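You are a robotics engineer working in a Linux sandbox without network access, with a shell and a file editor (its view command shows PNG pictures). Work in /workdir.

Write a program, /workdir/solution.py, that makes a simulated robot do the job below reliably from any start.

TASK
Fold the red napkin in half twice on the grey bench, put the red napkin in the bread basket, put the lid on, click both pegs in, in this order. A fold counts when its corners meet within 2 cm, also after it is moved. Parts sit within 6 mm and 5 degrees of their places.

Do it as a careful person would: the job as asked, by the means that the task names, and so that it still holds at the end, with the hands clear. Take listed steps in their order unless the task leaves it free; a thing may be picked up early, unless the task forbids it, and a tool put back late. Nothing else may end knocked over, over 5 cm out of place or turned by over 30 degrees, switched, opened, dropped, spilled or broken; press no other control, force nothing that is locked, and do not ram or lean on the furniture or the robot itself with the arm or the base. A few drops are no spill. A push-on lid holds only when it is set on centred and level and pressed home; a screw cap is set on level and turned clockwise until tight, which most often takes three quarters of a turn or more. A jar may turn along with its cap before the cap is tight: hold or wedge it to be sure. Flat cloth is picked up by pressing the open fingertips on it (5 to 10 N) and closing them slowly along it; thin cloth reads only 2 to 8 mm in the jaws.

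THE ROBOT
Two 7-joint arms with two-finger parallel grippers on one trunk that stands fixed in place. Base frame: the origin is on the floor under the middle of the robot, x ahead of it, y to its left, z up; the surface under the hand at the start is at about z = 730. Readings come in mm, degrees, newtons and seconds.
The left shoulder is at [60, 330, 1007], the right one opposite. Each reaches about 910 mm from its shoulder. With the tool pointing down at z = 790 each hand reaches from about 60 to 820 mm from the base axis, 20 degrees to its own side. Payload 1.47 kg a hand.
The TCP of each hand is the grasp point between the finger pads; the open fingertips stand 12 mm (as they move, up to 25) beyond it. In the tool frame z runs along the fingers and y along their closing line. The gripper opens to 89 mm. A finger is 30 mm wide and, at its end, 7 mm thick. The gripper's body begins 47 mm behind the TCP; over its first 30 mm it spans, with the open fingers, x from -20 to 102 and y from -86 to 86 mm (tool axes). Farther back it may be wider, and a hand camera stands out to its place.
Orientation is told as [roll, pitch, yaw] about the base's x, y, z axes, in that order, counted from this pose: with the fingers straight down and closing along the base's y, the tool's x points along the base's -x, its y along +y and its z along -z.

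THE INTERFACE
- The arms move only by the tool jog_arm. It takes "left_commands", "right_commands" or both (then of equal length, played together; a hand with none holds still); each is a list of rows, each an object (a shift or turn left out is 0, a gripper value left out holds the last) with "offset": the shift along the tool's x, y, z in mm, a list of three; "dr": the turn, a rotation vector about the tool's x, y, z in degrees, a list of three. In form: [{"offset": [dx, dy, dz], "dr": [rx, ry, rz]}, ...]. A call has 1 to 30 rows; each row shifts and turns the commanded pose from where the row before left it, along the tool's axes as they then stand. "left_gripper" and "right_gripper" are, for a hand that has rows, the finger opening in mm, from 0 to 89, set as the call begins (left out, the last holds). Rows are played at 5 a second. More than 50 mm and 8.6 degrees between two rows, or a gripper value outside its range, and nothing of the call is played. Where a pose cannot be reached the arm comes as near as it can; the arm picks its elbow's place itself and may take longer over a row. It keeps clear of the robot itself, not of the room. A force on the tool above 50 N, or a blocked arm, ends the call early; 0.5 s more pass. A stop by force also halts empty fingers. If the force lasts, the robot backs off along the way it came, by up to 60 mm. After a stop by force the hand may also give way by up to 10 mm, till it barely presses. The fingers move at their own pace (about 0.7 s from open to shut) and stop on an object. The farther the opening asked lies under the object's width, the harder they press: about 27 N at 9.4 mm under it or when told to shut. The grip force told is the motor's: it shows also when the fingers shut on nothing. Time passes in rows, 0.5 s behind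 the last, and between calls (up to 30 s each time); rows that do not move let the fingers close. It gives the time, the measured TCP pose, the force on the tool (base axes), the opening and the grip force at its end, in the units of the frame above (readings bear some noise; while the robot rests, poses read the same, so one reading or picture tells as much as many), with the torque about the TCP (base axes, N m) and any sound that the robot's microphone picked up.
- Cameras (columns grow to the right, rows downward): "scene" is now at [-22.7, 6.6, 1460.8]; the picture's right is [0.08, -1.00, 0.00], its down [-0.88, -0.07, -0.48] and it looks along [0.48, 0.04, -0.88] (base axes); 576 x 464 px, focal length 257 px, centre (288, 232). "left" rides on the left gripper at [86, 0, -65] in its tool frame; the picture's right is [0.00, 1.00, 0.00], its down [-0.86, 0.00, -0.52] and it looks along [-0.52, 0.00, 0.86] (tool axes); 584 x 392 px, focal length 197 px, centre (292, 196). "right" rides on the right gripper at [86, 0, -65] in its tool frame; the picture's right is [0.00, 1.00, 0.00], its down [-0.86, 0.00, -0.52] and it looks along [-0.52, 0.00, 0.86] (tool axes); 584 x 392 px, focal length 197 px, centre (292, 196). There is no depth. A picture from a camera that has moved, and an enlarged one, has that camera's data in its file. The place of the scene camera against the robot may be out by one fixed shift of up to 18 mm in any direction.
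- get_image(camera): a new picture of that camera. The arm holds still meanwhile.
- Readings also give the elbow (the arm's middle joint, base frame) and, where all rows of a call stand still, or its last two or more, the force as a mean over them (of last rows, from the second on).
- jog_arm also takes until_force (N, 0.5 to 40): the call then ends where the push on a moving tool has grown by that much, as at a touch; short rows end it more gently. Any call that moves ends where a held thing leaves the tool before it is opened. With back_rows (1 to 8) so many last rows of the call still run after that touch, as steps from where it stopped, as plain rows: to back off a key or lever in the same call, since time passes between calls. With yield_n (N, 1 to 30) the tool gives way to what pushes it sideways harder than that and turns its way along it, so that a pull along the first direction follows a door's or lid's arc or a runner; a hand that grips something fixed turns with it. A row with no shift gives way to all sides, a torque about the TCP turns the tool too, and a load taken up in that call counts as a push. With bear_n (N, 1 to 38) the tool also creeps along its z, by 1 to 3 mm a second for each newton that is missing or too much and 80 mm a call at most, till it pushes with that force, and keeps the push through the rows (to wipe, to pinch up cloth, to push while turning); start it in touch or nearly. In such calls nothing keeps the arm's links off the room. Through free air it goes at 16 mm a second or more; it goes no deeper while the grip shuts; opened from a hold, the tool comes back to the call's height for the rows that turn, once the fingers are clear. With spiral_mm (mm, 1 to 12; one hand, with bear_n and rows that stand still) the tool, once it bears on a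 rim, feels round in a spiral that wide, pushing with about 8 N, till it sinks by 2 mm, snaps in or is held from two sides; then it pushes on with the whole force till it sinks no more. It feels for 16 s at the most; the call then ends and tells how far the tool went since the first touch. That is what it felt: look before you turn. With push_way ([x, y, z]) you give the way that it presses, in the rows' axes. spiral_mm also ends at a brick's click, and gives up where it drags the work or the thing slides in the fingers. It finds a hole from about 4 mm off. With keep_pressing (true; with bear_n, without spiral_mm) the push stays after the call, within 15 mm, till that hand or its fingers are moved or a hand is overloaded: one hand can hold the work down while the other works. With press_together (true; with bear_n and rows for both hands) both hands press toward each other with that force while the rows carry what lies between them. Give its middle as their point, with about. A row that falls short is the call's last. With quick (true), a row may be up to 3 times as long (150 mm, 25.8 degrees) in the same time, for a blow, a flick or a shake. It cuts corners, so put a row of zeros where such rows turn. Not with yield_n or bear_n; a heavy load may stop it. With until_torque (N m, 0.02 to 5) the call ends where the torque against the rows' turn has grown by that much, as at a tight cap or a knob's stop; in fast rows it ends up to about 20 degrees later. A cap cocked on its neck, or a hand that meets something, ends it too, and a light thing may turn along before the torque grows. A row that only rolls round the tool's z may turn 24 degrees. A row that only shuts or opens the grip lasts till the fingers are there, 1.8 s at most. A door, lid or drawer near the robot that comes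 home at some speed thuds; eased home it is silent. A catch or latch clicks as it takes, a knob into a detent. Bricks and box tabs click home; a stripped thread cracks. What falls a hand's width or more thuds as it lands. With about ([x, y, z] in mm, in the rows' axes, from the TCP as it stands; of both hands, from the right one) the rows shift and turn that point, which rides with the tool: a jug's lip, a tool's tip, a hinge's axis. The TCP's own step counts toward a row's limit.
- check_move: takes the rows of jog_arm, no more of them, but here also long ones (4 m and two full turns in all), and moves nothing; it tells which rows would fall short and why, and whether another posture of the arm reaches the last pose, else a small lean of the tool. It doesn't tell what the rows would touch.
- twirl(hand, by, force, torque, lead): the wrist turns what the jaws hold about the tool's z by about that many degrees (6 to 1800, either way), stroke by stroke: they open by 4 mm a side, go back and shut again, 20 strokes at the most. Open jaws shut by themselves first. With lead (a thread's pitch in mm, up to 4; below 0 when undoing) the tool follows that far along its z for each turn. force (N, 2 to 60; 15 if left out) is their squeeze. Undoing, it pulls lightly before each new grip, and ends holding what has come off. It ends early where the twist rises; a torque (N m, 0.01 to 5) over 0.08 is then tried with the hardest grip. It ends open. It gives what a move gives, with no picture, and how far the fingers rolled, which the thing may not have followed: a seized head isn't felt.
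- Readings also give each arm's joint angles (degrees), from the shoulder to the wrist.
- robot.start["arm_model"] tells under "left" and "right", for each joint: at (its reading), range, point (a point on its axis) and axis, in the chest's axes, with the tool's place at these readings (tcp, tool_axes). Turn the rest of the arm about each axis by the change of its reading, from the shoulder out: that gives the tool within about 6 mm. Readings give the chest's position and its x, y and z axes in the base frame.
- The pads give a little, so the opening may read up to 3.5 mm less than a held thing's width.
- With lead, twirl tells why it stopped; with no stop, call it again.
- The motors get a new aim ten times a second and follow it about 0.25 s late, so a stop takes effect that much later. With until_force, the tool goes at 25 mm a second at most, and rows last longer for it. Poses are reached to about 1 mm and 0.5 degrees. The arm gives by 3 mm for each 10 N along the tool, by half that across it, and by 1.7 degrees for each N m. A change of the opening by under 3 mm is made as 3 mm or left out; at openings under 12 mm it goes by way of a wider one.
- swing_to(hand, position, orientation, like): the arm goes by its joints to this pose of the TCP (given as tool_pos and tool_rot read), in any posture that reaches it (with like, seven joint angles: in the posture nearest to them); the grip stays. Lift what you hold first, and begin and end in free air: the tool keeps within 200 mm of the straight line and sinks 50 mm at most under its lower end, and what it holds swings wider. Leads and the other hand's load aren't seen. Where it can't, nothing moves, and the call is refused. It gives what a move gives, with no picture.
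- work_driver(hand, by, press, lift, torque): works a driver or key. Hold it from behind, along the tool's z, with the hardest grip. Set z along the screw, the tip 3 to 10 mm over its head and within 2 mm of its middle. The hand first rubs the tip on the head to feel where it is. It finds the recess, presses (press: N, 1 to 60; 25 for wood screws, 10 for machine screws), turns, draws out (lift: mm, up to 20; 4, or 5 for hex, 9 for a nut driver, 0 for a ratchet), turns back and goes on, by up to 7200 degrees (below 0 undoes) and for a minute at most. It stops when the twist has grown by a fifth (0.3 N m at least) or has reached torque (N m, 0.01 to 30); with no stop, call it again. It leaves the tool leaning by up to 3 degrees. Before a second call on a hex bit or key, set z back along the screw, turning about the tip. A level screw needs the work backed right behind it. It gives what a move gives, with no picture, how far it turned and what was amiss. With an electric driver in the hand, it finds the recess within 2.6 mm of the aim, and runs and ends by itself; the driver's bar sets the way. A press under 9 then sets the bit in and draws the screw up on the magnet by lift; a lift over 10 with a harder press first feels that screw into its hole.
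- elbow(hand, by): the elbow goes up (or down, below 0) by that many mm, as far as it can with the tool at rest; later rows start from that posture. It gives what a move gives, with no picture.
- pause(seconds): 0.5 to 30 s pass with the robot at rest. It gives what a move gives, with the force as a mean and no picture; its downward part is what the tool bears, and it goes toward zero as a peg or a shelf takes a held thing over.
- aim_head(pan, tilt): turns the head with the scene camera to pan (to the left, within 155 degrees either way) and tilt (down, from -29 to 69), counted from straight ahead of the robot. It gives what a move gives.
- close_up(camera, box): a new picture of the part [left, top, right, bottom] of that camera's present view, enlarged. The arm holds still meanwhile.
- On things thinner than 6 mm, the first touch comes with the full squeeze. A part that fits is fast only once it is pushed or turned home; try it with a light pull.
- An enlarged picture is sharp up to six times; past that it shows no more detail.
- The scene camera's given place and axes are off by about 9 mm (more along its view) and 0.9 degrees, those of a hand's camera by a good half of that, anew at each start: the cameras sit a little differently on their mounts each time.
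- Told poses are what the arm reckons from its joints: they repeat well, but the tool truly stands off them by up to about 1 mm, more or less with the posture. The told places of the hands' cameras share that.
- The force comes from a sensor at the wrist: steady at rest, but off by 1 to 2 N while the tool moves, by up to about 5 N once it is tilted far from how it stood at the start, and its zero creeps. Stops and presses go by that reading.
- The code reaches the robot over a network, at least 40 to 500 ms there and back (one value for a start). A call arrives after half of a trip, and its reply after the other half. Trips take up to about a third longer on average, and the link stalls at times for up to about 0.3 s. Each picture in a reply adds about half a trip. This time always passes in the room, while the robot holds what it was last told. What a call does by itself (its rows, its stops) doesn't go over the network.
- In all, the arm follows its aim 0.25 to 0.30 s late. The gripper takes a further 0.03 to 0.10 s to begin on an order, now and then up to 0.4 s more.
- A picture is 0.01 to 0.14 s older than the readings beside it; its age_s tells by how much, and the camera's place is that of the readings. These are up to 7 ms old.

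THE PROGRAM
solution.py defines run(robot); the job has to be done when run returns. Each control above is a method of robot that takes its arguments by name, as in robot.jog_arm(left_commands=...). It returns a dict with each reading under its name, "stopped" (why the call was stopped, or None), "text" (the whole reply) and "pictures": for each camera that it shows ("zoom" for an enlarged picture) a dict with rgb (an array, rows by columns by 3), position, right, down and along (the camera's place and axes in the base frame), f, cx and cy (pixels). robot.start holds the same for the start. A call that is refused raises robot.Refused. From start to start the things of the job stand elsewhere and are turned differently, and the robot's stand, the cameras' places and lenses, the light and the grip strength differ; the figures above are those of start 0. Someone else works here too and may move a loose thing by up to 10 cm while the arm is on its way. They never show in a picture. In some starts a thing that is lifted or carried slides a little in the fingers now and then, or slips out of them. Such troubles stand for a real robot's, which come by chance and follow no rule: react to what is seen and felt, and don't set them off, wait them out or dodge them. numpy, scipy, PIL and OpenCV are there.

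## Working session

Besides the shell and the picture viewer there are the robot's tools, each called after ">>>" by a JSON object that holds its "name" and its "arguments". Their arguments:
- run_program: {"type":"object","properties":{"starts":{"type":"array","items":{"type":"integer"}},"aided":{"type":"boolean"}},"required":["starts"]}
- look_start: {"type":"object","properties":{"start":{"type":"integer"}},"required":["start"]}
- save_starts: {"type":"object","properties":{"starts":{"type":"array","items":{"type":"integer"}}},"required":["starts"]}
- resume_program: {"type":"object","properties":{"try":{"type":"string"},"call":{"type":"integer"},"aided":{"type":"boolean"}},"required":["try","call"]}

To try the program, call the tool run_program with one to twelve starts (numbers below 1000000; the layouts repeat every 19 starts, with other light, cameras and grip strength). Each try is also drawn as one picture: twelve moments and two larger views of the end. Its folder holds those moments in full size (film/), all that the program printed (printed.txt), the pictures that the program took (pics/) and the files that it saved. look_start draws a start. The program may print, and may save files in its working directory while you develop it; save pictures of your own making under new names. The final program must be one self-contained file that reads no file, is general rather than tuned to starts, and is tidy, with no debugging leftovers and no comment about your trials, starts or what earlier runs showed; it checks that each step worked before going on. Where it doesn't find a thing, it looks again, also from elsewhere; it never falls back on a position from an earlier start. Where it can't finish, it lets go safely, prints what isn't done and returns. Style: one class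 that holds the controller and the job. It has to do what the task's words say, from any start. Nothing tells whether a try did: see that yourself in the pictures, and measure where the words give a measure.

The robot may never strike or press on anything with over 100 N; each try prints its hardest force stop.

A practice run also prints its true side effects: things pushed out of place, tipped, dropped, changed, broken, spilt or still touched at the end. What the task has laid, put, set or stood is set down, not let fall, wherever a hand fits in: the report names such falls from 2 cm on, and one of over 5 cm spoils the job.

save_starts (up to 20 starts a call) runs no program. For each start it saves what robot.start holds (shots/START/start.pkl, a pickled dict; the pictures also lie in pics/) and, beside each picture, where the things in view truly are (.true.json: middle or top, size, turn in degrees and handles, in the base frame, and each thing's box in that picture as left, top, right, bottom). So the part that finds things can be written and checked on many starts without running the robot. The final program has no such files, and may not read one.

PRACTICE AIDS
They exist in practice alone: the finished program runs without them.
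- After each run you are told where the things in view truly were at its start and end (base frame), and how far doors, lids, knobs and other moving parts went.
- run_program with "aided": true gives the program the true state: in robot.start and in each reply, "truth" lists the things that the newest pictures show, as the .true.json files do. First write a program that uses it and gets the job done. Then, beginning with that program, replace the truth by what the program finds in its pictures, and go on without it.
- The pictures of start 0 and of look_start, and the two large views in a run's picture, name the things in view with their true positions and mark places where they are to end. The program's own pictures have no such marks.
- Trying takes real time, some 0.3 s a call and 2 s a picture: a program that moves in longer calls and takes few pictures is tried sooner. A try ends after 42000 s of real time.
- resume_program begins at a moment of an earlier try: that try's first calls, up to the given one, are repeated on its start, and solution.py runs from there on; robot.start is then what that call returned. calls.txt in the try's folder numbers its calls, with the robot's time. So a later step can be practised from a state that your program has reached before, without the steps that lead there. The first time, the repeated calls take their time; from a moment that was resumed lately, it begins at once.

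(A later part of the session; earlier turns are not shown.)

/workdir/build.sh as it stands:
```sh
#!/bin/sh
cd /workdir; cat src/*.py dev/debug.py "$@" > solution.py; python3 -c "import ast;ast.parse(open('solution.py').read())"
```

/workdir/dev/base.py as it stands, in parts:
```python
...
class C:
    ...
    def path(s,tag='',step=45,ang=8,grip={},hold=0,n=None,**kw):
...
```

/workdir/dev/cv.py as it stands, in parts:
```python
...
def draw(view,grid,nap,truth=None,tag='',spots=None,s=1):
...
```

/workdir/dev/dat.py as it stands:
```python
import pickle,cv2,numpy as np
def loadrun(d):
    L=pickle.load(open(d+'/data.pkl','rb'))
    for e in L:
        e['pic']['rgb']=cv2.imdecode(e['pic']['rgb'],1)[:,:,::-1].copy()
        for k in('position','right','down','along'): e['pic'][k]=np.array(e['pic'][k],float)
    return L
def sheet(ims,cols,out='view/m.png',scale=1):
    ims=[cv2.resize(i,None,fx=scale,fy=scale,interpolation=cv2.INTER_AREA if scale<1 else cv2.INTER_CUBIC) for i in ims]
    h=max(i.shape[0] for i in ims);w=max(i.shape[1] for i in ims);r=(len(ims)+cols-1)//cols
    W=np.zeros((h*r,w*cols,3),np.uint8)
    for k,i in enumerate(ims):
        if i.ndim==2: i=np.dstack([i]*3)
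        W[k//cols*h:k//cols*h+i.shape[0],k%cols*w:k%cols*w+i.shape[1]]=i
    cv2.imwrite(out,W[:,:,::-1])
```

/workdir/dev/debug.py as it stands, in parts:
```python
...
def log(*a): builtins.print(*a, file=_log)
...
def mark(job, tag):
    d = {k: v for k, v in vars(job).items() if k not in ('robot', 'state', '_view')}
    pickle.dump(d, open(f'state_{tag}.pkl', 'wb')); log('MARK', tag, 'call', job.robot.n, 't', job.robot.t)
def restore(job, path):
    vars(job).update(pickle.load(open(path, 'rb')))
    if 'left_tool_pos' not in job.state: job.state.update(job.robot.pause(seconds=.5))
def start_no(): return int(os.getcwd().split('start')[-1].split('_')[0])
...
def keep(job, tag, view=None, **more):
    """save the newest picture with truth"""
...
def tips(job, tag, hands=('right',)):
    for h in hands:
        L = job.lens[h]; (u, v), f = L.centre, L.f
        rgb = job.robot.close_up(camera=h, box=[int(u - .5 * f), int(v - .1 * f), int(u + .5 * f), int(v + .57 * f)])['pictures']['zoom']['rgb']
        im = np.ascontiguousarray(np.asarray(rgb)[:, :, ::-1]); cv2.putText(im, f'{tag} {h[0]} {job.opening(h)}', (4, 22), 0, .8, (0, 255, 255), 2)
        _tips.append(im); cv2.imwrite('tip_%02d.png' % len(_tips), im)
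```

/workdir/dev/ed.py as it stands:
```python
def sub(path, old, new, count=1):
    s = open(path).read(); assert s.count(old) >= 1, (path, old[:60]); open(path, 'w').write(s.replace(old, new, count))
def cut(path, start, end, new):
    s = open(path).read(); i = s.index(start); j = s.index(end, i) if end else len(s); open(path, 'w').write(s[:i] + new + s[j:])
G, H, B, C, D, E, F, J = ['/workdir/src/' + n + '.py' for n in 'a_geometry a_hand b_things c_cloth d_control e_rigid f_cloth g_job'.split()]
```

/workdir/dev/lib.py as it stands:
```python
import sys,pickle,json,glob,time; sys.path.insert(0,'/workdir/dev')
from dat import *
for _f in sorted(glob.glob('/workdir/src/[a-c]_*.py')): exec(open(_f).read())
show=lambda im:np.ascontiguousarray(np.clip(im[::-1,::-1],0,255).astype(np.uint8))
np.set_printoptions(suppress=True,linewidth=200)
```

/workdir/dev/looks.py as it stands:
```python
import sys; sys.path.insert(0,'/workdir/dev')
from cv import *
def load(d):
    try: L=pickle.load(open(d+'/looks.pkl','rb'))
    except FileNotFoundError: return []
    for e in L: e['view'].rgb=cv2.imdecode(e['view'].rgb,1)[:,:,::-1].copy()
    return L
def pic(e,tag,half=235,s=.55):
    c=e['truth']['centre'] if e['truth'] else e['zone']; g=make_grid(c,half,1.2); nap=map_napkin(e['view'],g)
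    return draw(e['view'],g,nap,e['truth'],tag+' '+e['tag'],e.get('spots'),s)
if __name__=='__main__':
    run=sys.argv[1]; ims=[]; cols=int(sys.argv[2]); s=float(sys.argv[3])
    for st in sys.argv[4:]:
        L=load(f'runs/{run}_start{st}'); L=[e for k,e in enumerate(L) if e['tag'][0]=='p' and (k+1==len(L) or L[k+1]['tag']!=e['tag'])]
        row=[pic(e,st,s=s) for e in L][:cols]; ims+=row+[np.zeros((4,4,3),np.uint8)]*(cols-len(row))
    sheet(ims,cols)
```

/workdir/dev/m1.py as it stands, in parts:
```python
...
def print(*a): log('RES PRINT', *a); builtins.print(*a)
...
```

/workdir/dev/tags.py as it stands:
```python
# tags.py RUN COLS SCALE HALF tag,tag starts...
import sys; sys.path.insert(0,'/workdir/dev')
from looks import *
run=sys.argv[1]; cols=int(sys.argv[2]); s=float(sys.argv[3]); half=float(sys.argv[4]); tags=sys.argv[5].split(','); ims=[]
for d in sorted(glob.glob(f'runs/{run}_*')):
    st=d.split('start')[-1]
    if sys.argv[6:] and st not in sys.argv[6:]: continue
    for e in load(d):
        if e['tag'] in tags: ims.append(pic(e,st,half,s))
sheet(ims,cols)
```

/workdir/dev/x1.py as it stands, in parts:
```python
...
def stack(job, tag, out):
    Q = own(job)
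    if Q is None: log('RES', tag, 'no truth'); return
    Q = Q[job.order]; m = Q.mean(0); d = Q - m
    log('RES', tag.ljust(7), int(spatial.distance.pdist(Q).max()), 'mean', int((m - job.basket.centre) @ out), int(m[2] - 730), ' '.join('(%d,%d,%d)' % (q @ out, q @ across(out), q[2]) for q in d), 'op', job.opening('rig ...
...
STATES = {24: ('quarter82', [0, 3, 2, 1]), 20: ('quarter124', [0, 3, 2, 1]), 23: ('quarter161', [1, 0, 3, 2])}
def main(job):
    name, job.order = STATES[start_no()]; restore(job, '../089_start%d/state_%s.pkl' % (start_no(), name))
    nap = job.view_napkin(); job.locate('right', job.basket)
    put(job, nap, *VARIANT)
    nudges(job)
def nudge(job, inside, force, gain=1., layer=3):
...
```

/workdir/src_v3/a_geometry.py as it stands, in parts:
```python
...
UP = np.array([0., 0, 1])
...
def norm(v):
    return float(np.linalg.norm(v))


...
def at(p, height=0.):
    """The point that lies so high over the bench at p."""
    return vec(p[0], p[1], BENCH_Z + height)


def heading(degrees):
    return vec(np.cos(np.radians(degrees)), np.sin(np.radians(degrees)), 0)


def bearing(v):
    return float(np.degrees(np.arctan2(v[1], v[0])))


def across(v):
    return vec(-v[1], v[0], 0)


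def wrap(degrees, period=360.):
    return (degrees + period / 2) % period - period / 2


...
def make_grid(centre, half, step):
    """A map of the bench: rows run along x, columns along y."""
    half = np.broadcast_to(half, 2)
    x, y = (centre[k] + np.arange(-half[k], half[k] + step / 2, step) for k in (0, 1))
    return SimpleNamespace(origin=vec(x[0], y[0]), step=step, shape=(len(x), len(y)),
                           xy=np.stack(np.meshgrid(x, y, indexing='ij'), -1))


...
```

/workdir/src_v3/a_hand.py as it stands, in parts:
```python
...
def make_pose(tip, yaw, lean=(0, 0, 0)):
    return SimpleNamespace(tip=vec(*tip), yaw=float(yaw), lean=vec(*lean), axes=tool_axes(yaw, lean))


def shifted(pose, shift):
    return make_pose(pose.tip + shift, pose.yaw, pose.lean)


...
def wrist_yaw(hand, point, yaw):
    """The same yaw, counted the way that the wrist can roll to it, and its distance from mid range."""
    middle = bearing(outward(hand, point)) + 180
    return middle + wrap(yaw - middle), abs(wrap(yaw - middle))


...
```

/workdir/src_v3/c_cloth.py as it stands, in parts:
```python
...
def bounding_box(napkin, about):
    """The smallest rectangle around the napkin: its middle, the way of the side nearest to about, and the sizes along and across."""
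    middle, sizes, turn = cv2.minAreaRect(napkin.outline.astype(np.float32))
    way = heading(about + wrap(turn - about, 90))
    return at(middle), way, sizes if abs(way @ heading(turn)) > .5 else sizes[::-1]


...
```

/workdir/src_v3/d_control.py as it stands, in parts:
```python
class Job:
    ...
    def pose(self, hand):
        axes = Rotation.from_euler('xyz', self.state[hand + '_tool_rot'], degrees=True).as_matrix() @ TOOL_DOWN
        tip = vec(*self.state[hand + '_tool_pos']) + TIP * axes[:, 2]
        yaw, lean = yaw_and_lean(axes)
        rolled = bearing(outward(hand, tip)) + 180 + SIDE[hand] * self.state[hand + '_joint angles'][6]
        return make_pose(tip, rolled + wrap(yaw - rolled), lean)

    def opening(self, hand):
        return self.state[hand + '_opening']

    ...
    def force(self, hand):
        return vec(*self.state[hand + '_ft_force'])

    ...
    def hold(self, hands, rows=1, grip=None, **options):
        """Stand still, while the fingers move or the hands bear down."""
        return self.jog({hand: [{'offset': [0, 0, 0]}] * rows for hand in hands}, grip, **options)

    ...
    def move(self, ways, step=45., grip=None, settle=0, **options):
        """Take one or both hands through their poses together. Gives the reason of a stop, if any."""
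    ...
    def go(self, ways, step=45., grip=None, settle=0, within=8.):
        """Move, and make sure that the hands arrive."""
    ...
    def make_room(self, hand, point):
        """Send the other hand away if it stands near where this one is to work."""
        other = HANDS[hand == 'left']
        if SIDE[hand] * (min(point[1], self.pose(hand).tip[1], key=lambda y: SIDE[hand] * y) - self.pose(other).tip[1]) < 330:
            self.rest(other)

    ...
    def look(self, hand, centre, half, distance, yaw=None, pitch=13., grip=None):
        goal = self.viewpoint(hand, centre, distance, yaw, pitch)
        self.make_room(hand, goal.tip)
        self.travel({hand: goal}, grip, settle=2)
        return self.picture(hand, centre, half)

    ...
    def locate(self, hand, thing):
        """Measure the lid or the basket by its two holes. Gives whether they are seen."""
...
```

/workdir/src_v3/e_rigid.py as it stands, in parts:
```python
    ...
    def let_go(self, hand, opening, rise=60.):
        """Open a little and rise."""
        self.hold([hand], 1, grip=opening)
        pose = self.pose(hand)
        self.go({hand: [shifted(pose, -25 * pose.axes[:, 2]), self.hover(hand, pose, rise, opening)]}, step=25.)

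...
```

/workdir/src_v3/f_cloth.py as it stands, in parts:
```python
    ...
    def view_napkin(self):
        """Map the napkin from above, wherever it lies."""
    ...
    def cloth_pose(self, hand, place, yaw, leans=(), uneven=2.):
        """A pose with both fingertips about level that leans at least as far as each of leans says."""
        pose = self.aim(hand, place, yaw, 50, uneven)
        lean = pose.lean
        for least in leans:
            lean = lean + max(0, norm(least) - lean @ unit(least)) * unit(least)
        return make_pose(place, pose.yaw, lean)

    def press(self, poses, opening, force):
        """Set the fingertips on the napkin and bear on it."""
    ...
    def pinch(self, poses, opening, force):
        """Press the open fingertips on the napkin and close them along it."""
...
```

View /workdir/view/m.png

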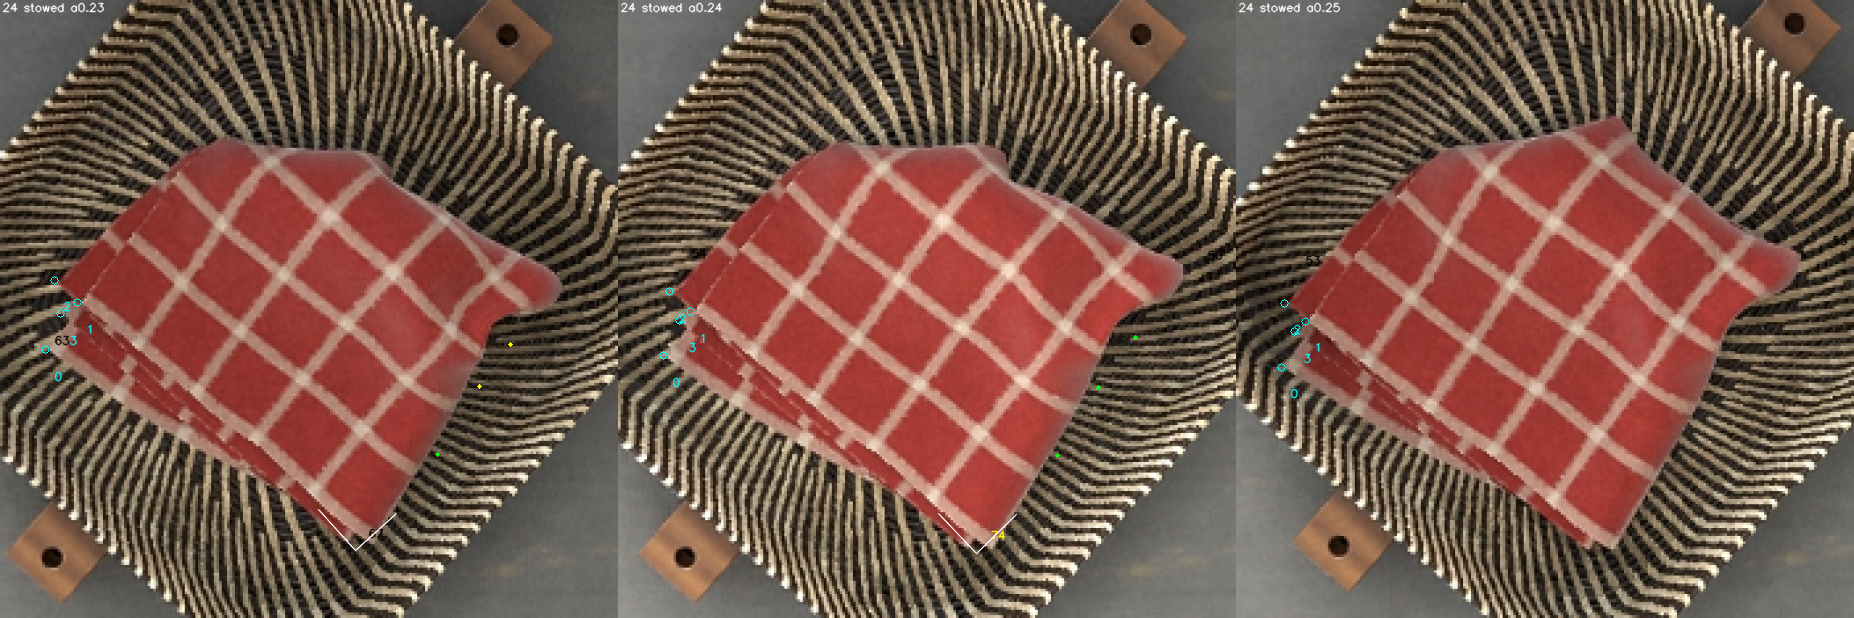

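```bash
cd /workdir; for d in $(grep -l "RES rim\|RES B \|RES basket" runs/*/log.txt); do echo "$d: $(grep -h 'RES \(Q\|B\|closed\|rim\|in\|left\|perp\|par\|diag\) ' $d | tail -6 | sed 's/\[\[.*\]\]//; s/RES //; s/open.*top/top/; s/ op.*//' | tr '\n' '|')"; done; grep -n "def put_napkin" -A32 src_v1/f_cloth.py src_v2/f_cloth.py | head -80
```

```text
runs/021_start171/log.txt: rim  sides 21 72 86 7 diag 88 21 top 117.0|in  sides 10 78 72 8 diag 71 9 top 40.0|
runs/024_start171/log.txt: rim  sides 18 21 27 11 diag 28 18 top 110.0|in  sides 10 19 17 8 diag 20 10 top 55.0|
runs/056_start35/log.txt: closed  max 297 top 37.0|left  max 27 top 22.0|closed  max 44 top 36.0|rim  max 287 top 119.0|in  max 273 top 72.0|left  max 276 top 71.0|
runs/057_start35/log.txt: closed  max 303 top 30.0|left  max 18 top 24.0|closed  max 58 top 37.0|rim  max 230 top 119.0|in  max 252 top 59.0|left  max 251 top 61.0|
runs/058_start20/log.txt: perp C 40|Q  max 7 top 15.0|B  max 39 top 45.0|
runs/058_start21/log.txt: par A 40|Q  max 207 top 54.0|B  max 295 top 72.0|
runs/058_start24/log.txt: par C 55|Q  max 41 top 19.0|B  max 42 top 44.0|
runs/058_start26/log.txt: perp B 40|Q  max 12 top 11.0|B  max 295 top 69.0|
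runs/058_start27/log.txt: par D 40|Q  max 102 top 34.0|B  max 101 top 50.0|
runs/058_start28/log.txt: diag C 40|Q  max 224 top 52.0|B  max 291 top 77.0|
runs/058_start31/log.txt: diag D 55|Q  max 74 top 28.0|B  max 82 top 47.0|
runs/063_start24/log.txt: Q  max 20 top 19.0|B  max 16 top 36.0|
src_v1/f_cloth.py:222:    def put_napkin(self, napkin):
src_v1/f_cloth.py-223-        """Lift the twice folded napkin by a ridge through all its layers and lay it in the basket."""
src_v1/f_cloth.py-224-        centre, (ahead, left), sizes = bounding_box(napkin)
src_v1/f_cloth.py-225-        pose = self.cloth_pose('right', centre + (100 - sizes[0] / 2) * ahead + 18 * left, bearing(left))
src_v1/f_cloth.py-226-        self.make_room('right', centre)
src_v1/f_cloth.py-227-        self.pinch({'right': pose}, 85, 12)
src_v1/f_cloth.py-228-        aim = lambda way, along, height: self.aim('right', at(self.basket.centre + along * way + 18 * across(way), 4 + height), bearing(across(way)), 85, 2.)
src_v1/f_cloth.py-229-        way = min((heading(self.basket.yaw + turn) for turn in range(0, 360, 90)), key=lambda way: abs(wrap(bearing(way) - 30)))
src_v1/f_cloth.py-230-        self.go({'right': [shifted(pose, UP * 145), aim(way, -65, 140), aim(way, -65, 75)]}, step=25., settle=1)
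src_v1/f_cloth.py-231-        self.go({'right': [aim(way, -10, 50), aim(way, 45, 36), aim(way, 38, 22), aim(way, 18, 8)]}, step=18.)
src_v1/f_cloth.py-232-        self.unpinch(['right'], 85)
src_v1/f_cloth.py-233-        self.heap = self.basket.centre[None, :2]
--
src_v2/f_cloth.py:264:    def put_napkin(self, napkin, kind):
src_v2/f_cloth.py-265-        """Take the twice folded napkin by its four corners, and draw it over a corner of the basket into it."""
src_v2/f_cloth.py-266-        centre, way, sizes = bounding_box(napkin, 0)
src_v2/f_cloth.py-267-        sign = -1 if kind == 'D' else 1
src_v2/f_cloth.py-268-        corner, out = centre + sign * ((sizes[0] / 2 - 4) * way - (sizes[1] / 2 - 4) * across(way)), sign * unit(way - across(way))
src_v2/f_cloth.py-269-        place, yaw, opening = {'A': (corner - 16 * out, bearing(out) + 90, 64), 'B': (corner - 22 * way + 12 * across(way), bearing(way), 56),
src_v2/f_cloth.py-270-                               'C': (corner - 27 * out, bearing(out), 89), 'D': (corner - 27 * out, bearing(out), 89)}[kind]
src_v2/f_cloth.py-271-        basket, options = self.basket.centre, []
src_v2/f_cloth.py-272-        for entry in (heading(self.basket.yaw + turn) for turn in (45, 135, 225, 315)):
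src_v2/f_cloth.py-273-            toward = bearing(basket - 215 * entry - place)
src_v2/f_cloth.py-274-            bends = wrap(toward - bearing(out)), wrap(bearing(entry) - toward)
src_v2/f_cloth.py-275-            for flip in (0, 180):
src_v2/f_cloth.py-276-                pick = self.cloth_pose('right', place, yaw + flip)
src_v2/f_cloth.py-277-                aim = lambda along, height, entry=entry, yaw=pick.yaw + sum(bends): self.aim('right', at(basket + along * entry, height), yaw, opening)
src_v2/f_cloth.py-278-                cost = abs(bends[0]) + abs(bends[1]) + 400 * (abs(aim(0, 0).yaw - pick.yaw - sum(bends)) > 1)
src_v2/f_cloth.py-279-                cost += self.strain('right', shifted(pick, UP * 3), opening) + sum(self.strain('right', aim(*step), 30, [self.basket]) for step in ((-215, 105), (105, 25)))
src_v2/f_cloth.py-280-                options.append((cost, pick, aim))
src_v2/f_cloth.py-281-        _, pick, aim = min(options, key=lambda option: option[0])
src_v2/f_cloth.py-282-        self.make_room('right', place)
src_v2/f_cloth.py-283-        self.pinch({'right': pick}, opening, 8)
src_v2/f_cloth.py-284-        self.go({'right': [shifted(pick, UP * 40 + 15 * out), aim(-215, 105), aim(-60, 90)]}, step=22.)
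src_v2/f_cloth.py-285-        self.heap = basket[None, :2]
src_v2/f_cloth.py-286-        self.go({'right': [aim(60, 45), aim(108, 25), aim(95, 10)]}, step=18.)
src_v2/f_cloth.py-287-        self.let_go('right', 50, 90.)
```

```bash
cd /workdir; sed -i 's/^    nudges(job)$//' dev/x1.py; cat > dev/v.py <<'EOF'
VARIANT = [[[('p', 25, 15)], [(-230, 40), (-175, 66), (-125, 66)], [(-60, 45)], [(0, 30)], [(60, 22)], [(108, 18), (95, 10)]]]
EOF
./build.sh dev/x1.py dev/v.py
```

```text
(no output)
```

>>> {"name": "resume_program", "arguments": {"try": "089_start24", "call": 82, "aided": true}}

```text
start 24: the program ran to its end; ended at 219 s after 29 calls; force stops 0; side effects: none; picture: runs/093_start24/film.png
truly, at the start (base frame, mm): red napkin middle [521.0, -2.0, 752.0], its own corners [[640.0, 37.0, 731.0], [553.0, -67.0, 731.0], [514.0, -139.0, 731.0], [433.0, 129.0, 731.0]], 32% lying open; grey bench top [625.0, -10.0, 730.0], turned -90.0 degrees; bread basket top [653.0, -404.0, 734.0], turned -131.0 degrees; bread basket middle [653.0, -404.0, 757.0], turned -131.0 degrees; woven basket lid middle [503.0, 380.0, 757.0], turned -88.0 degrees; red lid peg middle [751.0, 239.0, 740.0], turned -43.0 degrees; red lid peg middle [724.0, 111.0, 740.0], turned -176.0 degrees
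truly, at the end (base frame, mm): red napkin middle [655.0, -411.0, 744.0], its own corners [[674.0, -292.0, 735.0], [649.0, -310.0, 740.0], [658.0, -300.0, 740.0], [668.0, -302.0, 736.0]], 22% lying open; grey bench top [625.0, -10.0, 730.0], turned -90.0 degrees; bread basket top [653.0, -404.0, 734.0], turned -131.0 degrees; bread basket middle [653.0, -404.0, 757.0], turned -131.0 degrees; woven basket lid middle [503.0, 380.0, 757.0], turned -88.0 degrees; red lid peg middle [751.0, 239.0, 740.0], turned -43.0 degrees; red lid peg middle [726.0, 326.0, 741.0], turned -91.0 degrees; second right window handle middle [979.0, -335.0, 1347.0], turned to 0.0 degrees (shut 0.0, open 90.0)
truly, parts that move: second right window handle turns from 0 (shut) to 90 (open) degrees: 0 at the start, 0 to 0 on the way, 0 at the end
```

```bash
cd /workdir; grep -h "RES\|Error" runs/093*/log.txt; python3 dev/tags.py 09 4 1.6 140 stowed
```

```text
RES bends (77.10686594880389, -31.25852795270825)
RES before  11 mean -393 2 (1,-2,-1) (0,5,-1) (-1,1,0) (0,-4,4) op 32.4
RES op [3.1]
RES pinched 13 mean -385 3 (-1,-2,-2) (0,5,-2) (-2,2,1) (5,-5,3) op 3.1
RES ('p', 25, 15) 13 mean -467 3 (-2,0,-2) (3,4,-2) (0,2,0) (0,-7,3) op 3.1
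RES (-125, 66) 13 mean -306 3 (-3,-2,-2) (0,6,-2) (-1,2,1) (5,-5,3) op 3.1
RES (-60, 45) 17 mean -240 2 (-3,0,-1) (1,7,-1) (-2,1,1) (4,-9,1) op 3.1
RES (0, 30) 41 mean -175 17 (11,6,-15) (5,5,-3) (-7,-2,1) (-8,-9,16) op 3.1
RES (60, 22) 24 mean -137 19 (-2,7,7) (1,6,1) (-3,-2,-1) (5,-11,-7) op 3.1
RES (95, 10) 32 mean -102 7 (-8,12,-2) (1,5,-1) (-1,-3,2) (8,-14,2) op 3.1
RES left    31 mean -102 7 (-8,12,-2) (1,5,-1) (-1,-4,2) (8,-13,2) op 49.9
RES stowed call 29 t 218 sides 31 13 10 11 diag 18 21 open 0.22 top 47.0Traceback (most recent call last):
  File "/workdir/dev/tags.py", line 10, in <module>
    sheet(ims,cols)
    ~~~~~^^^^^^^^^^
  File "/workdir/dev/dat.py", line 10, in sheet
    h=max(i.shape[0] for i in ims);w=max(i.shape[1] for i in ims);r=(len(ims)+cols-1)//cols
ValueError: max() iterable argument is empty
```

```bash
cd /workdir; ls runs/093_start24/pics | grep png | tr '\n' ' '; python3 - <<'EOF'
import sys,glob,json; sys.path.insert(0,'/workdir/dev')
from lib import *
ims=[]
for run in ('090','093','092'):
    fs=sorted(glob.glob(f'runs/{run}_start24/pics/*scene.png'))
    fs=[f for f in fs][-20:]
    print(run,[f.split('/')[-1][:3] for f in fs])
    fs=fs[-8:-1] if run!='092' else fs[-13:-6]
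    for f in fs:
        im=cv2.imread(f)[:,:,::-1]; ims.append(im[120:260,290:470].copy())
sheet(ims,7,scale=1.5)
EOF
```

```text
107_zoom.png 109_zoom.png 112_zoom.png 113_scene.png 120_scene.png 122_scene.png 124_scene.png 126_scene.png 128_scene.png 130_scene.png 132_scene.png 135_scene.png 137_zoom.png 090 ['112', '119', '121', '123', '125', '127', '129', '131', '133', '136']
093 ['113', '120', '122', '124', '126', '128', '130', '132', '135']
092 ['113', '120', '122', '124', '126', '128', '130', '133', '136', '141', '143', '145', '148', '153', '155', '157']
```

View /workdir/view/m.png

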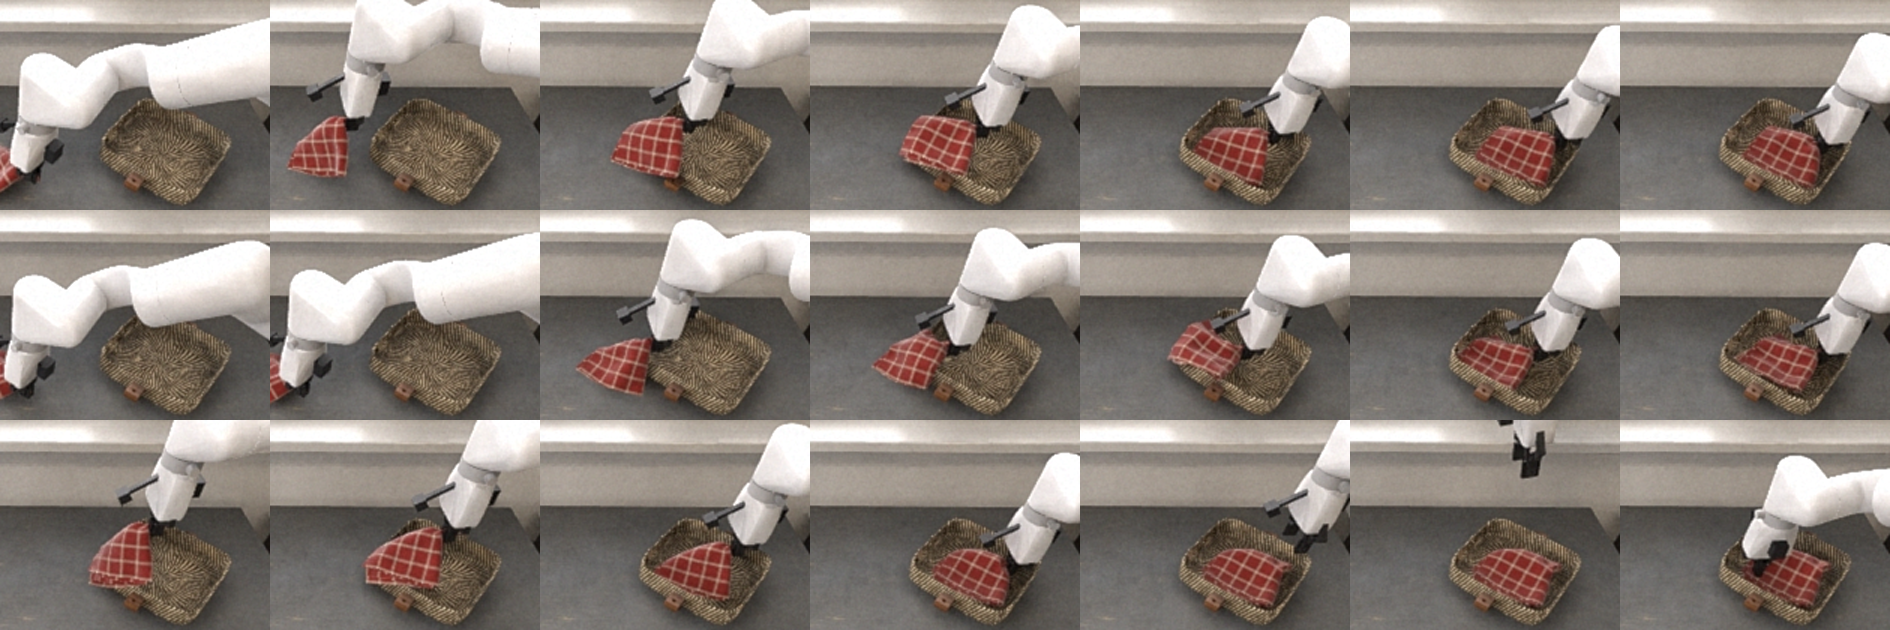

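```bash
cd /workdir; cat >> dev/x1.py <<'EOF'
def put2(job, napkin, path, op=50, outside=8, force=8, lat=0):
    self = job
    centre, way, sizes = bounding_box(napkin, 0); out = -way; r = sizes[0] / 2 + outside - op / 2
    place = centre + r * out + lat * across(way); basket = self.basket.centre
    entry = min((heading(self.basket.yaw + t) for t in (0, 90, 180, 270)), key=lambda e: norm(basket - 280 * e - self.zone))
    turn = wrap(bearing(entry) - bearing(out), 360)
    yaw = min((bearing(out) + 90, bearing(out) - 90), key=lambda y: max(wrist_yaw('right', place, y)[1], wrist_yaw('right', basket, y + turn)[1]) + 400 * (abs(wrist_yaw('right', basket, y + turn)[0] - wrist_yaw('right', place, y)[0] - turn) > 1))
    pick = self.cloth_pose('right', place, yaw)
    aim = lambda along, height, lean=0: make_pose(at(basket + along * entry - lat * across(entry), height), pick.yaw + turn, lean * entry)
    log('RES turn', turn, pick.yaw); stack(job, 'before', out)
    self.make_room('right', place)
    self.pinch({'right': pick}, op, force); stack(job, 'pinched', out)
    goal = basket - 200 * entry - r * entry
    self.go({'right': [make_pose(at(centre + s * (goal - centre) + r * heading(bearing(out) + s * turn), 20), pick.yaw + s * turn) for s in np.linspace(0, 1, 7)]}, step=22.); stack(job, 'turned', entry)
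    for leg in path:
        self.go({'right': [aim(*s) for s in leg]}, step=22.); stack(job, str(leg[-1]), entry)
    self.let_go('right', 40, 90.); stack(job, 'left', entry)
    job._view = job.look('right', at(job.basket.centre, 8), 170, 400); keep(job, 'stowed', basket=job.basket); mark(job, 'stowed')
def main(job):
    name, job.order = STATES[start_no()]; restore(job, '../089_start%d/state_%s.pkl' % (start_no(), name))
    nap = job.view_napkin(); job.locate('right', job.basket)
    VARIANT[0](job, nap, *VARIANT[1:])
EOF
cat > dev/v.py <<'EOF'
VARIANT = [put2, [[(-185, 85)], [(-110, 95)], [(-40, 75)], [(30, 50, 5)], [(78, 25, 10), (66, 10, 10)]]]
EOF
cat > dev/film.py <<'EOF'
# film.py N x0 y0 run... : the last N scene pictures of runs, and the stowed look
import sys; sys.path.insert(0,'/workdir/dev')
from looks import *
n=int(sys.argv[1]); x,y=map(int,sys.argv[2:4]); ims=[]
for run in sys.argv[4:]:
    d=glob.glob(f'runs/{run}_*')[0]
    ims+=[cv2.resize(cv2.imread(f)[y:y+160,x:x+180,::-1],None,fx=1.4,fy=1.4,interpolation=cv2.INTER_CUBIC) for f in sorted(glob.glob(d+'/pics/*scene.png'))[-n-1:-1]]
    e=load(d)[-1]; g=make_grid(e['truth']['centre'],140,.8); ims.append(draw(e['view'],g,None,e['truth'],run,None,.85))
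sheet(ims,n+1)
EOF
./build.sh dev/x1.py dev/v.py
```

```text
(no output)
```

>>> {"name": "resume_program", "arguments": {"try": "089_start24", "call": 82, "aided": true}}

```text
start 24: the program ran to its end; ended at 214 s after 29 calls; force stops 0; side effects: none; picture: runs/094_start24/film.png
truly, at the start (base frame, mm): red napkin middle [521.0, -2.0, 752.0], its own corners [[640.0, 37.0, 731.0], [553.0, -67.0, 731.0], [514.0, -139.0, 731.0], [433.0, 129.0, 731.0]], 32% lying open; grey bench top [625.0, -10.0, 730.0], turned -90.0 degrees; bread basket top [653.0, -404.0, 734.0], turned -131.0 degrees; bread basket middle [653.0, -404.0, 757.0], turned -131.0 degrees; woven basket lid middle [503.0, 380.0, 757.0], turned -88.0 degrees; red lid peg middle [751.0, 239.0, 740.0], turned -43.0 degrees; red lid peg middle [724.0, 111.0, 740.0], turned -176.0 degrees
truly, at the end (base frame, mm): red napkin middle [658.0, -406.0, 737.0], its own corners [[543.0, -408.0, 735.0], [552.0, -420.0, 739.0], [542.0, -405.0, 739.0], [544.0, -404.0, 735.0]], 26% lying open; grey bench top [625.0, -10.0, 730.0], turned -90.0 degrees; bread basket top [653.0, -404.0, 734.0], turned -131.0 degrees; bread basket middle [653.0, -404.0, 757.0], turned -131.0 degrees; woven basket lid middle [503.0, 380.0, 757.0], turned -88.0 degrees; red lid peg middle [751.0, 239.0, 740.0], turned -43.0 degrees; red lid peg middle [726.0, 326.0, 741.0], turned -91.0 degrees; second right window handle middle [979.0, -335.0, 1347.0], turned to 0.0 degrees (shut 0.0, open 90.0)
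truly, parts that move: second right window handle turns from 0 (shut) to 90 (open) degrees: 0 at the start, 0 to 0 on the way, 0 at the end
```

```bash
cd /workdir; grep -h "RES\|Error" runs/094*/log.txt; python3 dev/film.py 6 280 120 094
```

```text
RES turn 135.8555298585677 93.0153691768646
RES before  11 mean -66 2 (2,0,-1) (-4,3,-1) (-2,0,0) (3,-2,4) op 32.4
RES op [2.9]
RES pinched 19 mean -56 3 (0,0,-2) (-6,3,-2) (-4,0,1) (11,-3,3) op 2.9
RES turned  21 mean -352 3 (-1,-1,-2) (-4,6,-2) (-5,3,1) (11,-7,2) op 2.9
RES (-185, 85) 21 mean -295 3 (0,-1,-2) (-5,4,-2) (-6,1,2) (12,-4,2) op 2.9
RES (-110, 95) 21 mean -217 2 (0,-1,-1) (-6,3,-1) (-6,1,1) (13,-3,2) op 2.9
RES (-40, 75) 22 mean -164 7 (0,-1,-6) (-1,3,-5) (-2,1,-4) (4,-3,15) op 2.9
RES (30, 50, 5) 20 mean -103 7 (-4,0,-2) (-4,3,-2) (-5,1,2) (14,-4,2) op 2.9
RES (66, 10, 10) 20 mean -76 7 (-3,0,-2) (-5,3,-2) (-5,1,1) (13,-4,2) op 2.9
RES left    18 mean -78 7 (-2,0,-2) (-4,3,-2) (-5,1,2) (12,-3,2) op 39.6
RES stowed call 29 t 214 sides 15 18 4 4 diag 5 18 open 0.26 top 28.0
```

View /workdir/view/m.png

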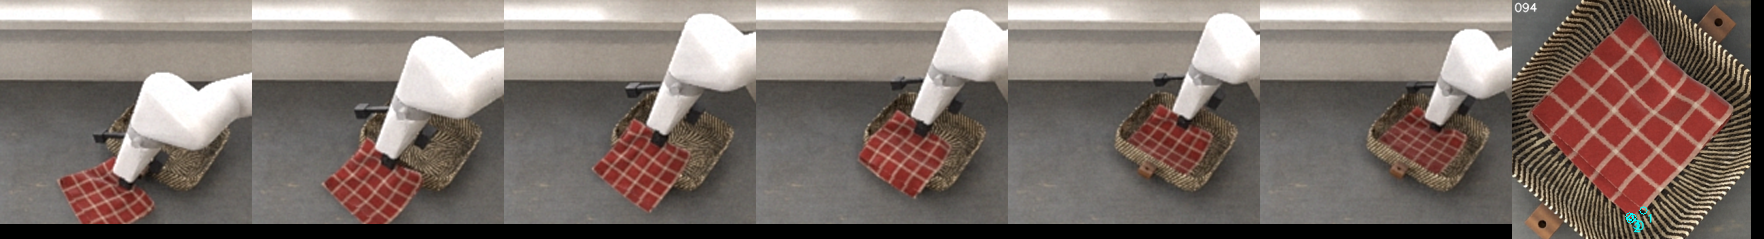

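```bash
cd /workdir; python3 - <<'EOF'
import sys; sys.path.insert(0,'dev')
from ed import *
sub('dev/x1.py',"def put2(job, napkin, path, op=50, outside=8, force=8, lat=0):","""def scoop(self, hand, pose, inward, op, force, gain):
    self.press({hand: pose}, op, force); log('RES press', self.pose(hand).tip[2] - 730, self.force(hand))
    for width in list(np.arange(op - 12, 13, -12)) + [0]:
        self.move({hand: shifted(self.pose(hand), inward * gain * (self.opening(hand) - max(width, 4)) / 2)}, grip=width, bear_n=force, settle=1)
    self.hold([hand], 1, grip=0, bear_n=force); log('RES moved', (self.pose(hand).tip - pose.tip) @ inward, self.pose(hand).tip[2] - 730)
    self.taken[hand] = pose
    self.move({hand: shifted(self.pose(hand), UP * 12)}); tips(self, 'scoop')
def put2(job, napkin, path, op=50, outside=8, force=8, lat=0, gain=1.):""")
sub('dev/x1.py',"""    self.pinch({'right': pick}, op, force); stack(job, 'pinched', out)
    goal""","""    scoop(self, 'right', pick, -out, op, force, gain); stack(job, 'pinched', out); r -= gain * op / 2
    goal""")
EOF
cat > dev/v.py <<'EOF'
VARIANT = [put2, [[(-185, 85), (-110, 95), (-40, 75), (30, 50, 5)], [(72, 25, 10), (56, 10, 10)]]]
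EOF
./build.sh dev/x1.py dev/v.py
```

```text
(no output)
```

>>> {"name": "resume_program", "arguments": {"try": "089_start24", "call": 82, "aided": true}}

```text
start 24: the program ran to its end; ended at 217 s after 28 calls; force stops 0; side effects: none; picture: runs/095_start24/film.png
truly, at the start (base frame, mm): red napkin middle [521.0, -2.0, 752.0], its own corners [[640.0, 37.0, 731.0], [553.0, -67.0, 731.0], [514.0, -139.0, 731.0], [433.0, 129.0, 731.0]], 32% lying open; grey bench top [625.0, -10.0, 730.0], turned -90.0 degrees; bread basket top [653.0, -404.0, 734.0], turned -131.0 degrees; bread basket middle [653.0, -404.0, 757.0], turned -131.0 degrees; woven basket lid middle [503.0, 380.0, 757.0], turned -88.0 degrees; red lid peg middle [751.0, 239.0, 740.0], turned -43.0 degrees; red lid peg middle [724.0, 111.0, 740.0], turned -176.0 degrees
truly, at the end (base frame, mm): red napkin middle [646.0, -388.0, 737.0], its own corners [[533.0, -379.0, 735.0], [540.0, -400.0, 742.0], [529.0, -375.0, 741.0], [531.0, -374.0, 735.0]], 27% lying open; grey bench top [625.0, -10.0, 730.0], turned -90.0 degrees; bread basket top [653.0, -404.0, 734.0], turned -131.0 degrees; bread basket middle [653.0, -404.0, 757.0], turned -131.0 degrees; woven basket lid middle [503.0, 380.0, 757.0], turned -88.0 degrees; red lid peg middle [751.0, 239.0, 740.0], turned -43.0 degrees; red lid peg middle [726.0, 326.0, 741.0], turned -91.0 degrees; second right window handle middle [979.0, -335.0, 1347.0], turned to 0.0 degrees (shut 0.0, open 90.0)
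truly, parts that move: second right window handle turns from 0 (shut) to 90 (open) degrees: 0 at the start, 0 to 0 on the way, 0 at the end
```

```bash
cd /workdir; grep -h "RES\|Error" runs/095*/log.txt; python3 dev/film.py 4 280 120 095; python3 - <<'EOF'
import cv2,numpy as np
a=cv2.imread('/workdir/view/m.png'); b=cv2.imread('/workdir/runs/095_start24/tip_01.png'); b=cv2.resize(b,None,fx=a.shape[0]/b.shape[0],fy=a.shape[0]/b.shape[0]); cv2.imwrite('/workdir/view/m.png',np.hstack([a,b[:a.shape[0]]]))
EOF
```

```text
RES turn 135.84833799609567 93.0153691768646
RES before  11 mean -67 2 (2,0,-1) (-4,3,-1) (-2,0,0) (3,-2,4) op 32.4
RES press 0.0017134408864194484 [ 0.1 -0.7  5.6]
RES moved 23.40826095462104 3.0007615372087457
RES pinched 10 mean -71 2 (2,0,-1) (-3,3,-1) (-2,0,0) (2,-2,3) op 12.8
RES turned  20 mean -350 3 (-1,-1,-2) (-2,6,-2) (-3,4,2) (7,-10,2) op 11.2
RES (30, 50, 5) 25 mean -112 21 (-4,2,-3) (-5,4,3) (-4,2,6) (13,-9,-6) op 11.2
RES (56, 10, 10) 29 mean -94 8 (-2,1,-3) (-7,4,-3) (-7,2,2) (17,-9,3) op 11.2
RES left    28 mean -105 8 (-2,2,-3) (-6,4,-3) (-7,2,2) (16,-9,3) op 40.0
RES stowed call 28 t 217 sides 23 27 6 5 diag 8 28 open 0.27 top 25.0
```

View /workdir/view/m.png

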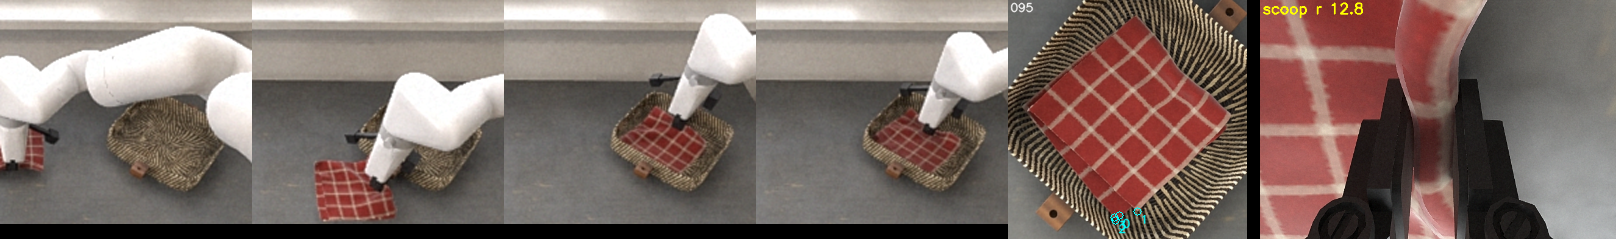

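```bash
cd /workdir; python3 - <<'EOF'
import sys; sys.path.insert(0,'dev')
from ed import *
sub('dev/x1.py',"lat=0, gain=1.):","lat=0, gain=1., edge=0):")
sub('dev/x1.py',"out = -way; r = sizes[0] / 2 + outside - op / 2","out = -across(way) if edge else -way; r = sizes[edge] / 2 + outside - op / 2")
sub('dev/x1.py',"place = centre + r * out + lat * across(way)","place = centre + r * out - lat * across(out)")
sub('dev/x1.py',"scoop(self, 'right', pick, -out, op, force, gain);","(scoop(self, 'right', pick, -out, op, force, gain) if gain else (self.pinch({'right': pick}, op, force), tips(self, 'scoop')));")
EOF
cat >> dev/film.py <<'EOF'
a=cv2.imread('/workdir/view/m.png'); h=a.shape[0]//len(sys.argv[4:]); col=[]
for run in sys.argv[4:]:
    f=glob.glob(f'runs/{run}_*/tip_01.png'); col.append(cv2.resize(cv2.imread(f[0]),(int(h*1.5),h)) if f else np.zeros((h,int(h*1.5),3),np.uint8))
cv2.imwrite('/workdir/view/m.png',np.hstack([a,np.vstack(col)]))
EOF
cat > dev/v.py <<'EOF'
VARIANT = [put2, [[(-185, 85), (-110, 95), (-40, 75), (30, 50, 5)], [(78, 25, 10), (66, 10, 10)]], 46, 6, 8, 0, 0, 1]
EOF
./build.sh dev/x1.py dev/v.py
```

```text
(no output)
```

>>> {"name": "resume_program", "arguments": {"try": "089_start24", "call": 82, "aided": true}}

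```text
start 24: the program ran to its end; ended at 211 s after 24 calls; force stops 0; side effects: none; picture: runs/096_start24/film.png
truly, at the start (base frame, mm): red napkin middle [521.0, -2.0, 752.0], its own corners [[640.0, 37.0, 731.0], [553.0, -67.0, 731.0], [514.0, -139.0, 731.0], [433.0, 129.0, 731.0]], 32% lying open; grey bench top [625.0, -10.0, 730.0], turned -90.0 degrees; bread basket top [653.0, -404.0, 734.0], turned -131.0 degrees; bread basket middle [653.0, -404.0, 757.0], turned -131.0 degrees; woven basket lid middle [503.0, 380.0, 757.0], turned -88.0 degrees; red lid peg middle [751.0, 239.0, 740.0], turned -43.0 degrees; red lid peg middle [724.0, 111.0, 740.0], turned -176.0 degrees
truly, at the end (base frame, mm): red napkin middle [664.0, -410.0, 737.0], its own corners [[656.0, -296.0, 735.0], [653.0, -299.0, 742.0], [660.0, -294.0, 740.0], [661.0, -295.0, 735.0]], 27% lying open; grey bench top [625.0, -10.0, 730.0], turned -90.0 degrees; bread basket top [653.0, -404.0, 734.0], turned -131.0 degrees; bread basket middle [653.0, -404.0, 757.0], turned -131.0 degrees; woven basket lid middle [503.0, 380.0, 757.0], turned -88.0 degrees; red lid peg middle [751.0, 239.0, 740.0], turned -43.0 degrees; red lid peg middle [726.0, 326.0, 741.0], turned -91.0 degrees; second right window handle middle [979.0, -335.0, 1347.0], turned to 0.0 degrees (shut 0.0, open 90.0)
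truly, parts that move: second right window handle turns from 0 (shut) to 90 (open) degrees: 0 at the start, 0 to 0 on the way, 0 at the end
```

```bash
cd /workdir; grep -h "RES\|Error" runs/096*/log.txt; python3 dev/film.py 4 280 120 096
```

```text
RES turn 45.72578280573475 183.14918565750125
RES before  11 mean -488 2 (0,-2,-1) (3,4,-1) (0,2,0) (-2,-3,4) op 32.4
RES op [7.9]
RES pinched 10 mean -474 3 (-2,-2,-2) (3,4,-2) (0,2,0) (0,-3,3) op 7.9
RES turned  10 mean -286 3 (-2,-1,-2) (4,2,-2) (0,2,0) (-1,-4,3) op 7.6
RES (30, 50, 5) 10 mean -90 7 (-3,0,-2) (2,2,-2) (1,3,1) (0,-5,3) op 7.6
RES (66, 10, 10) 11 mean -68 8 (-1,0,-3) (1,3,-3) (0,3,2) (-1,-5,4) op 7.6
RES left    11 mean -68 8 (-1,0,-3) (1,3,-3) (0,3,2) (-1,-5,4) op 39.6
RES stowed call 24 t 211 sides 8 8 5 5 diag 6 11 open 0.27 top 16.0
```

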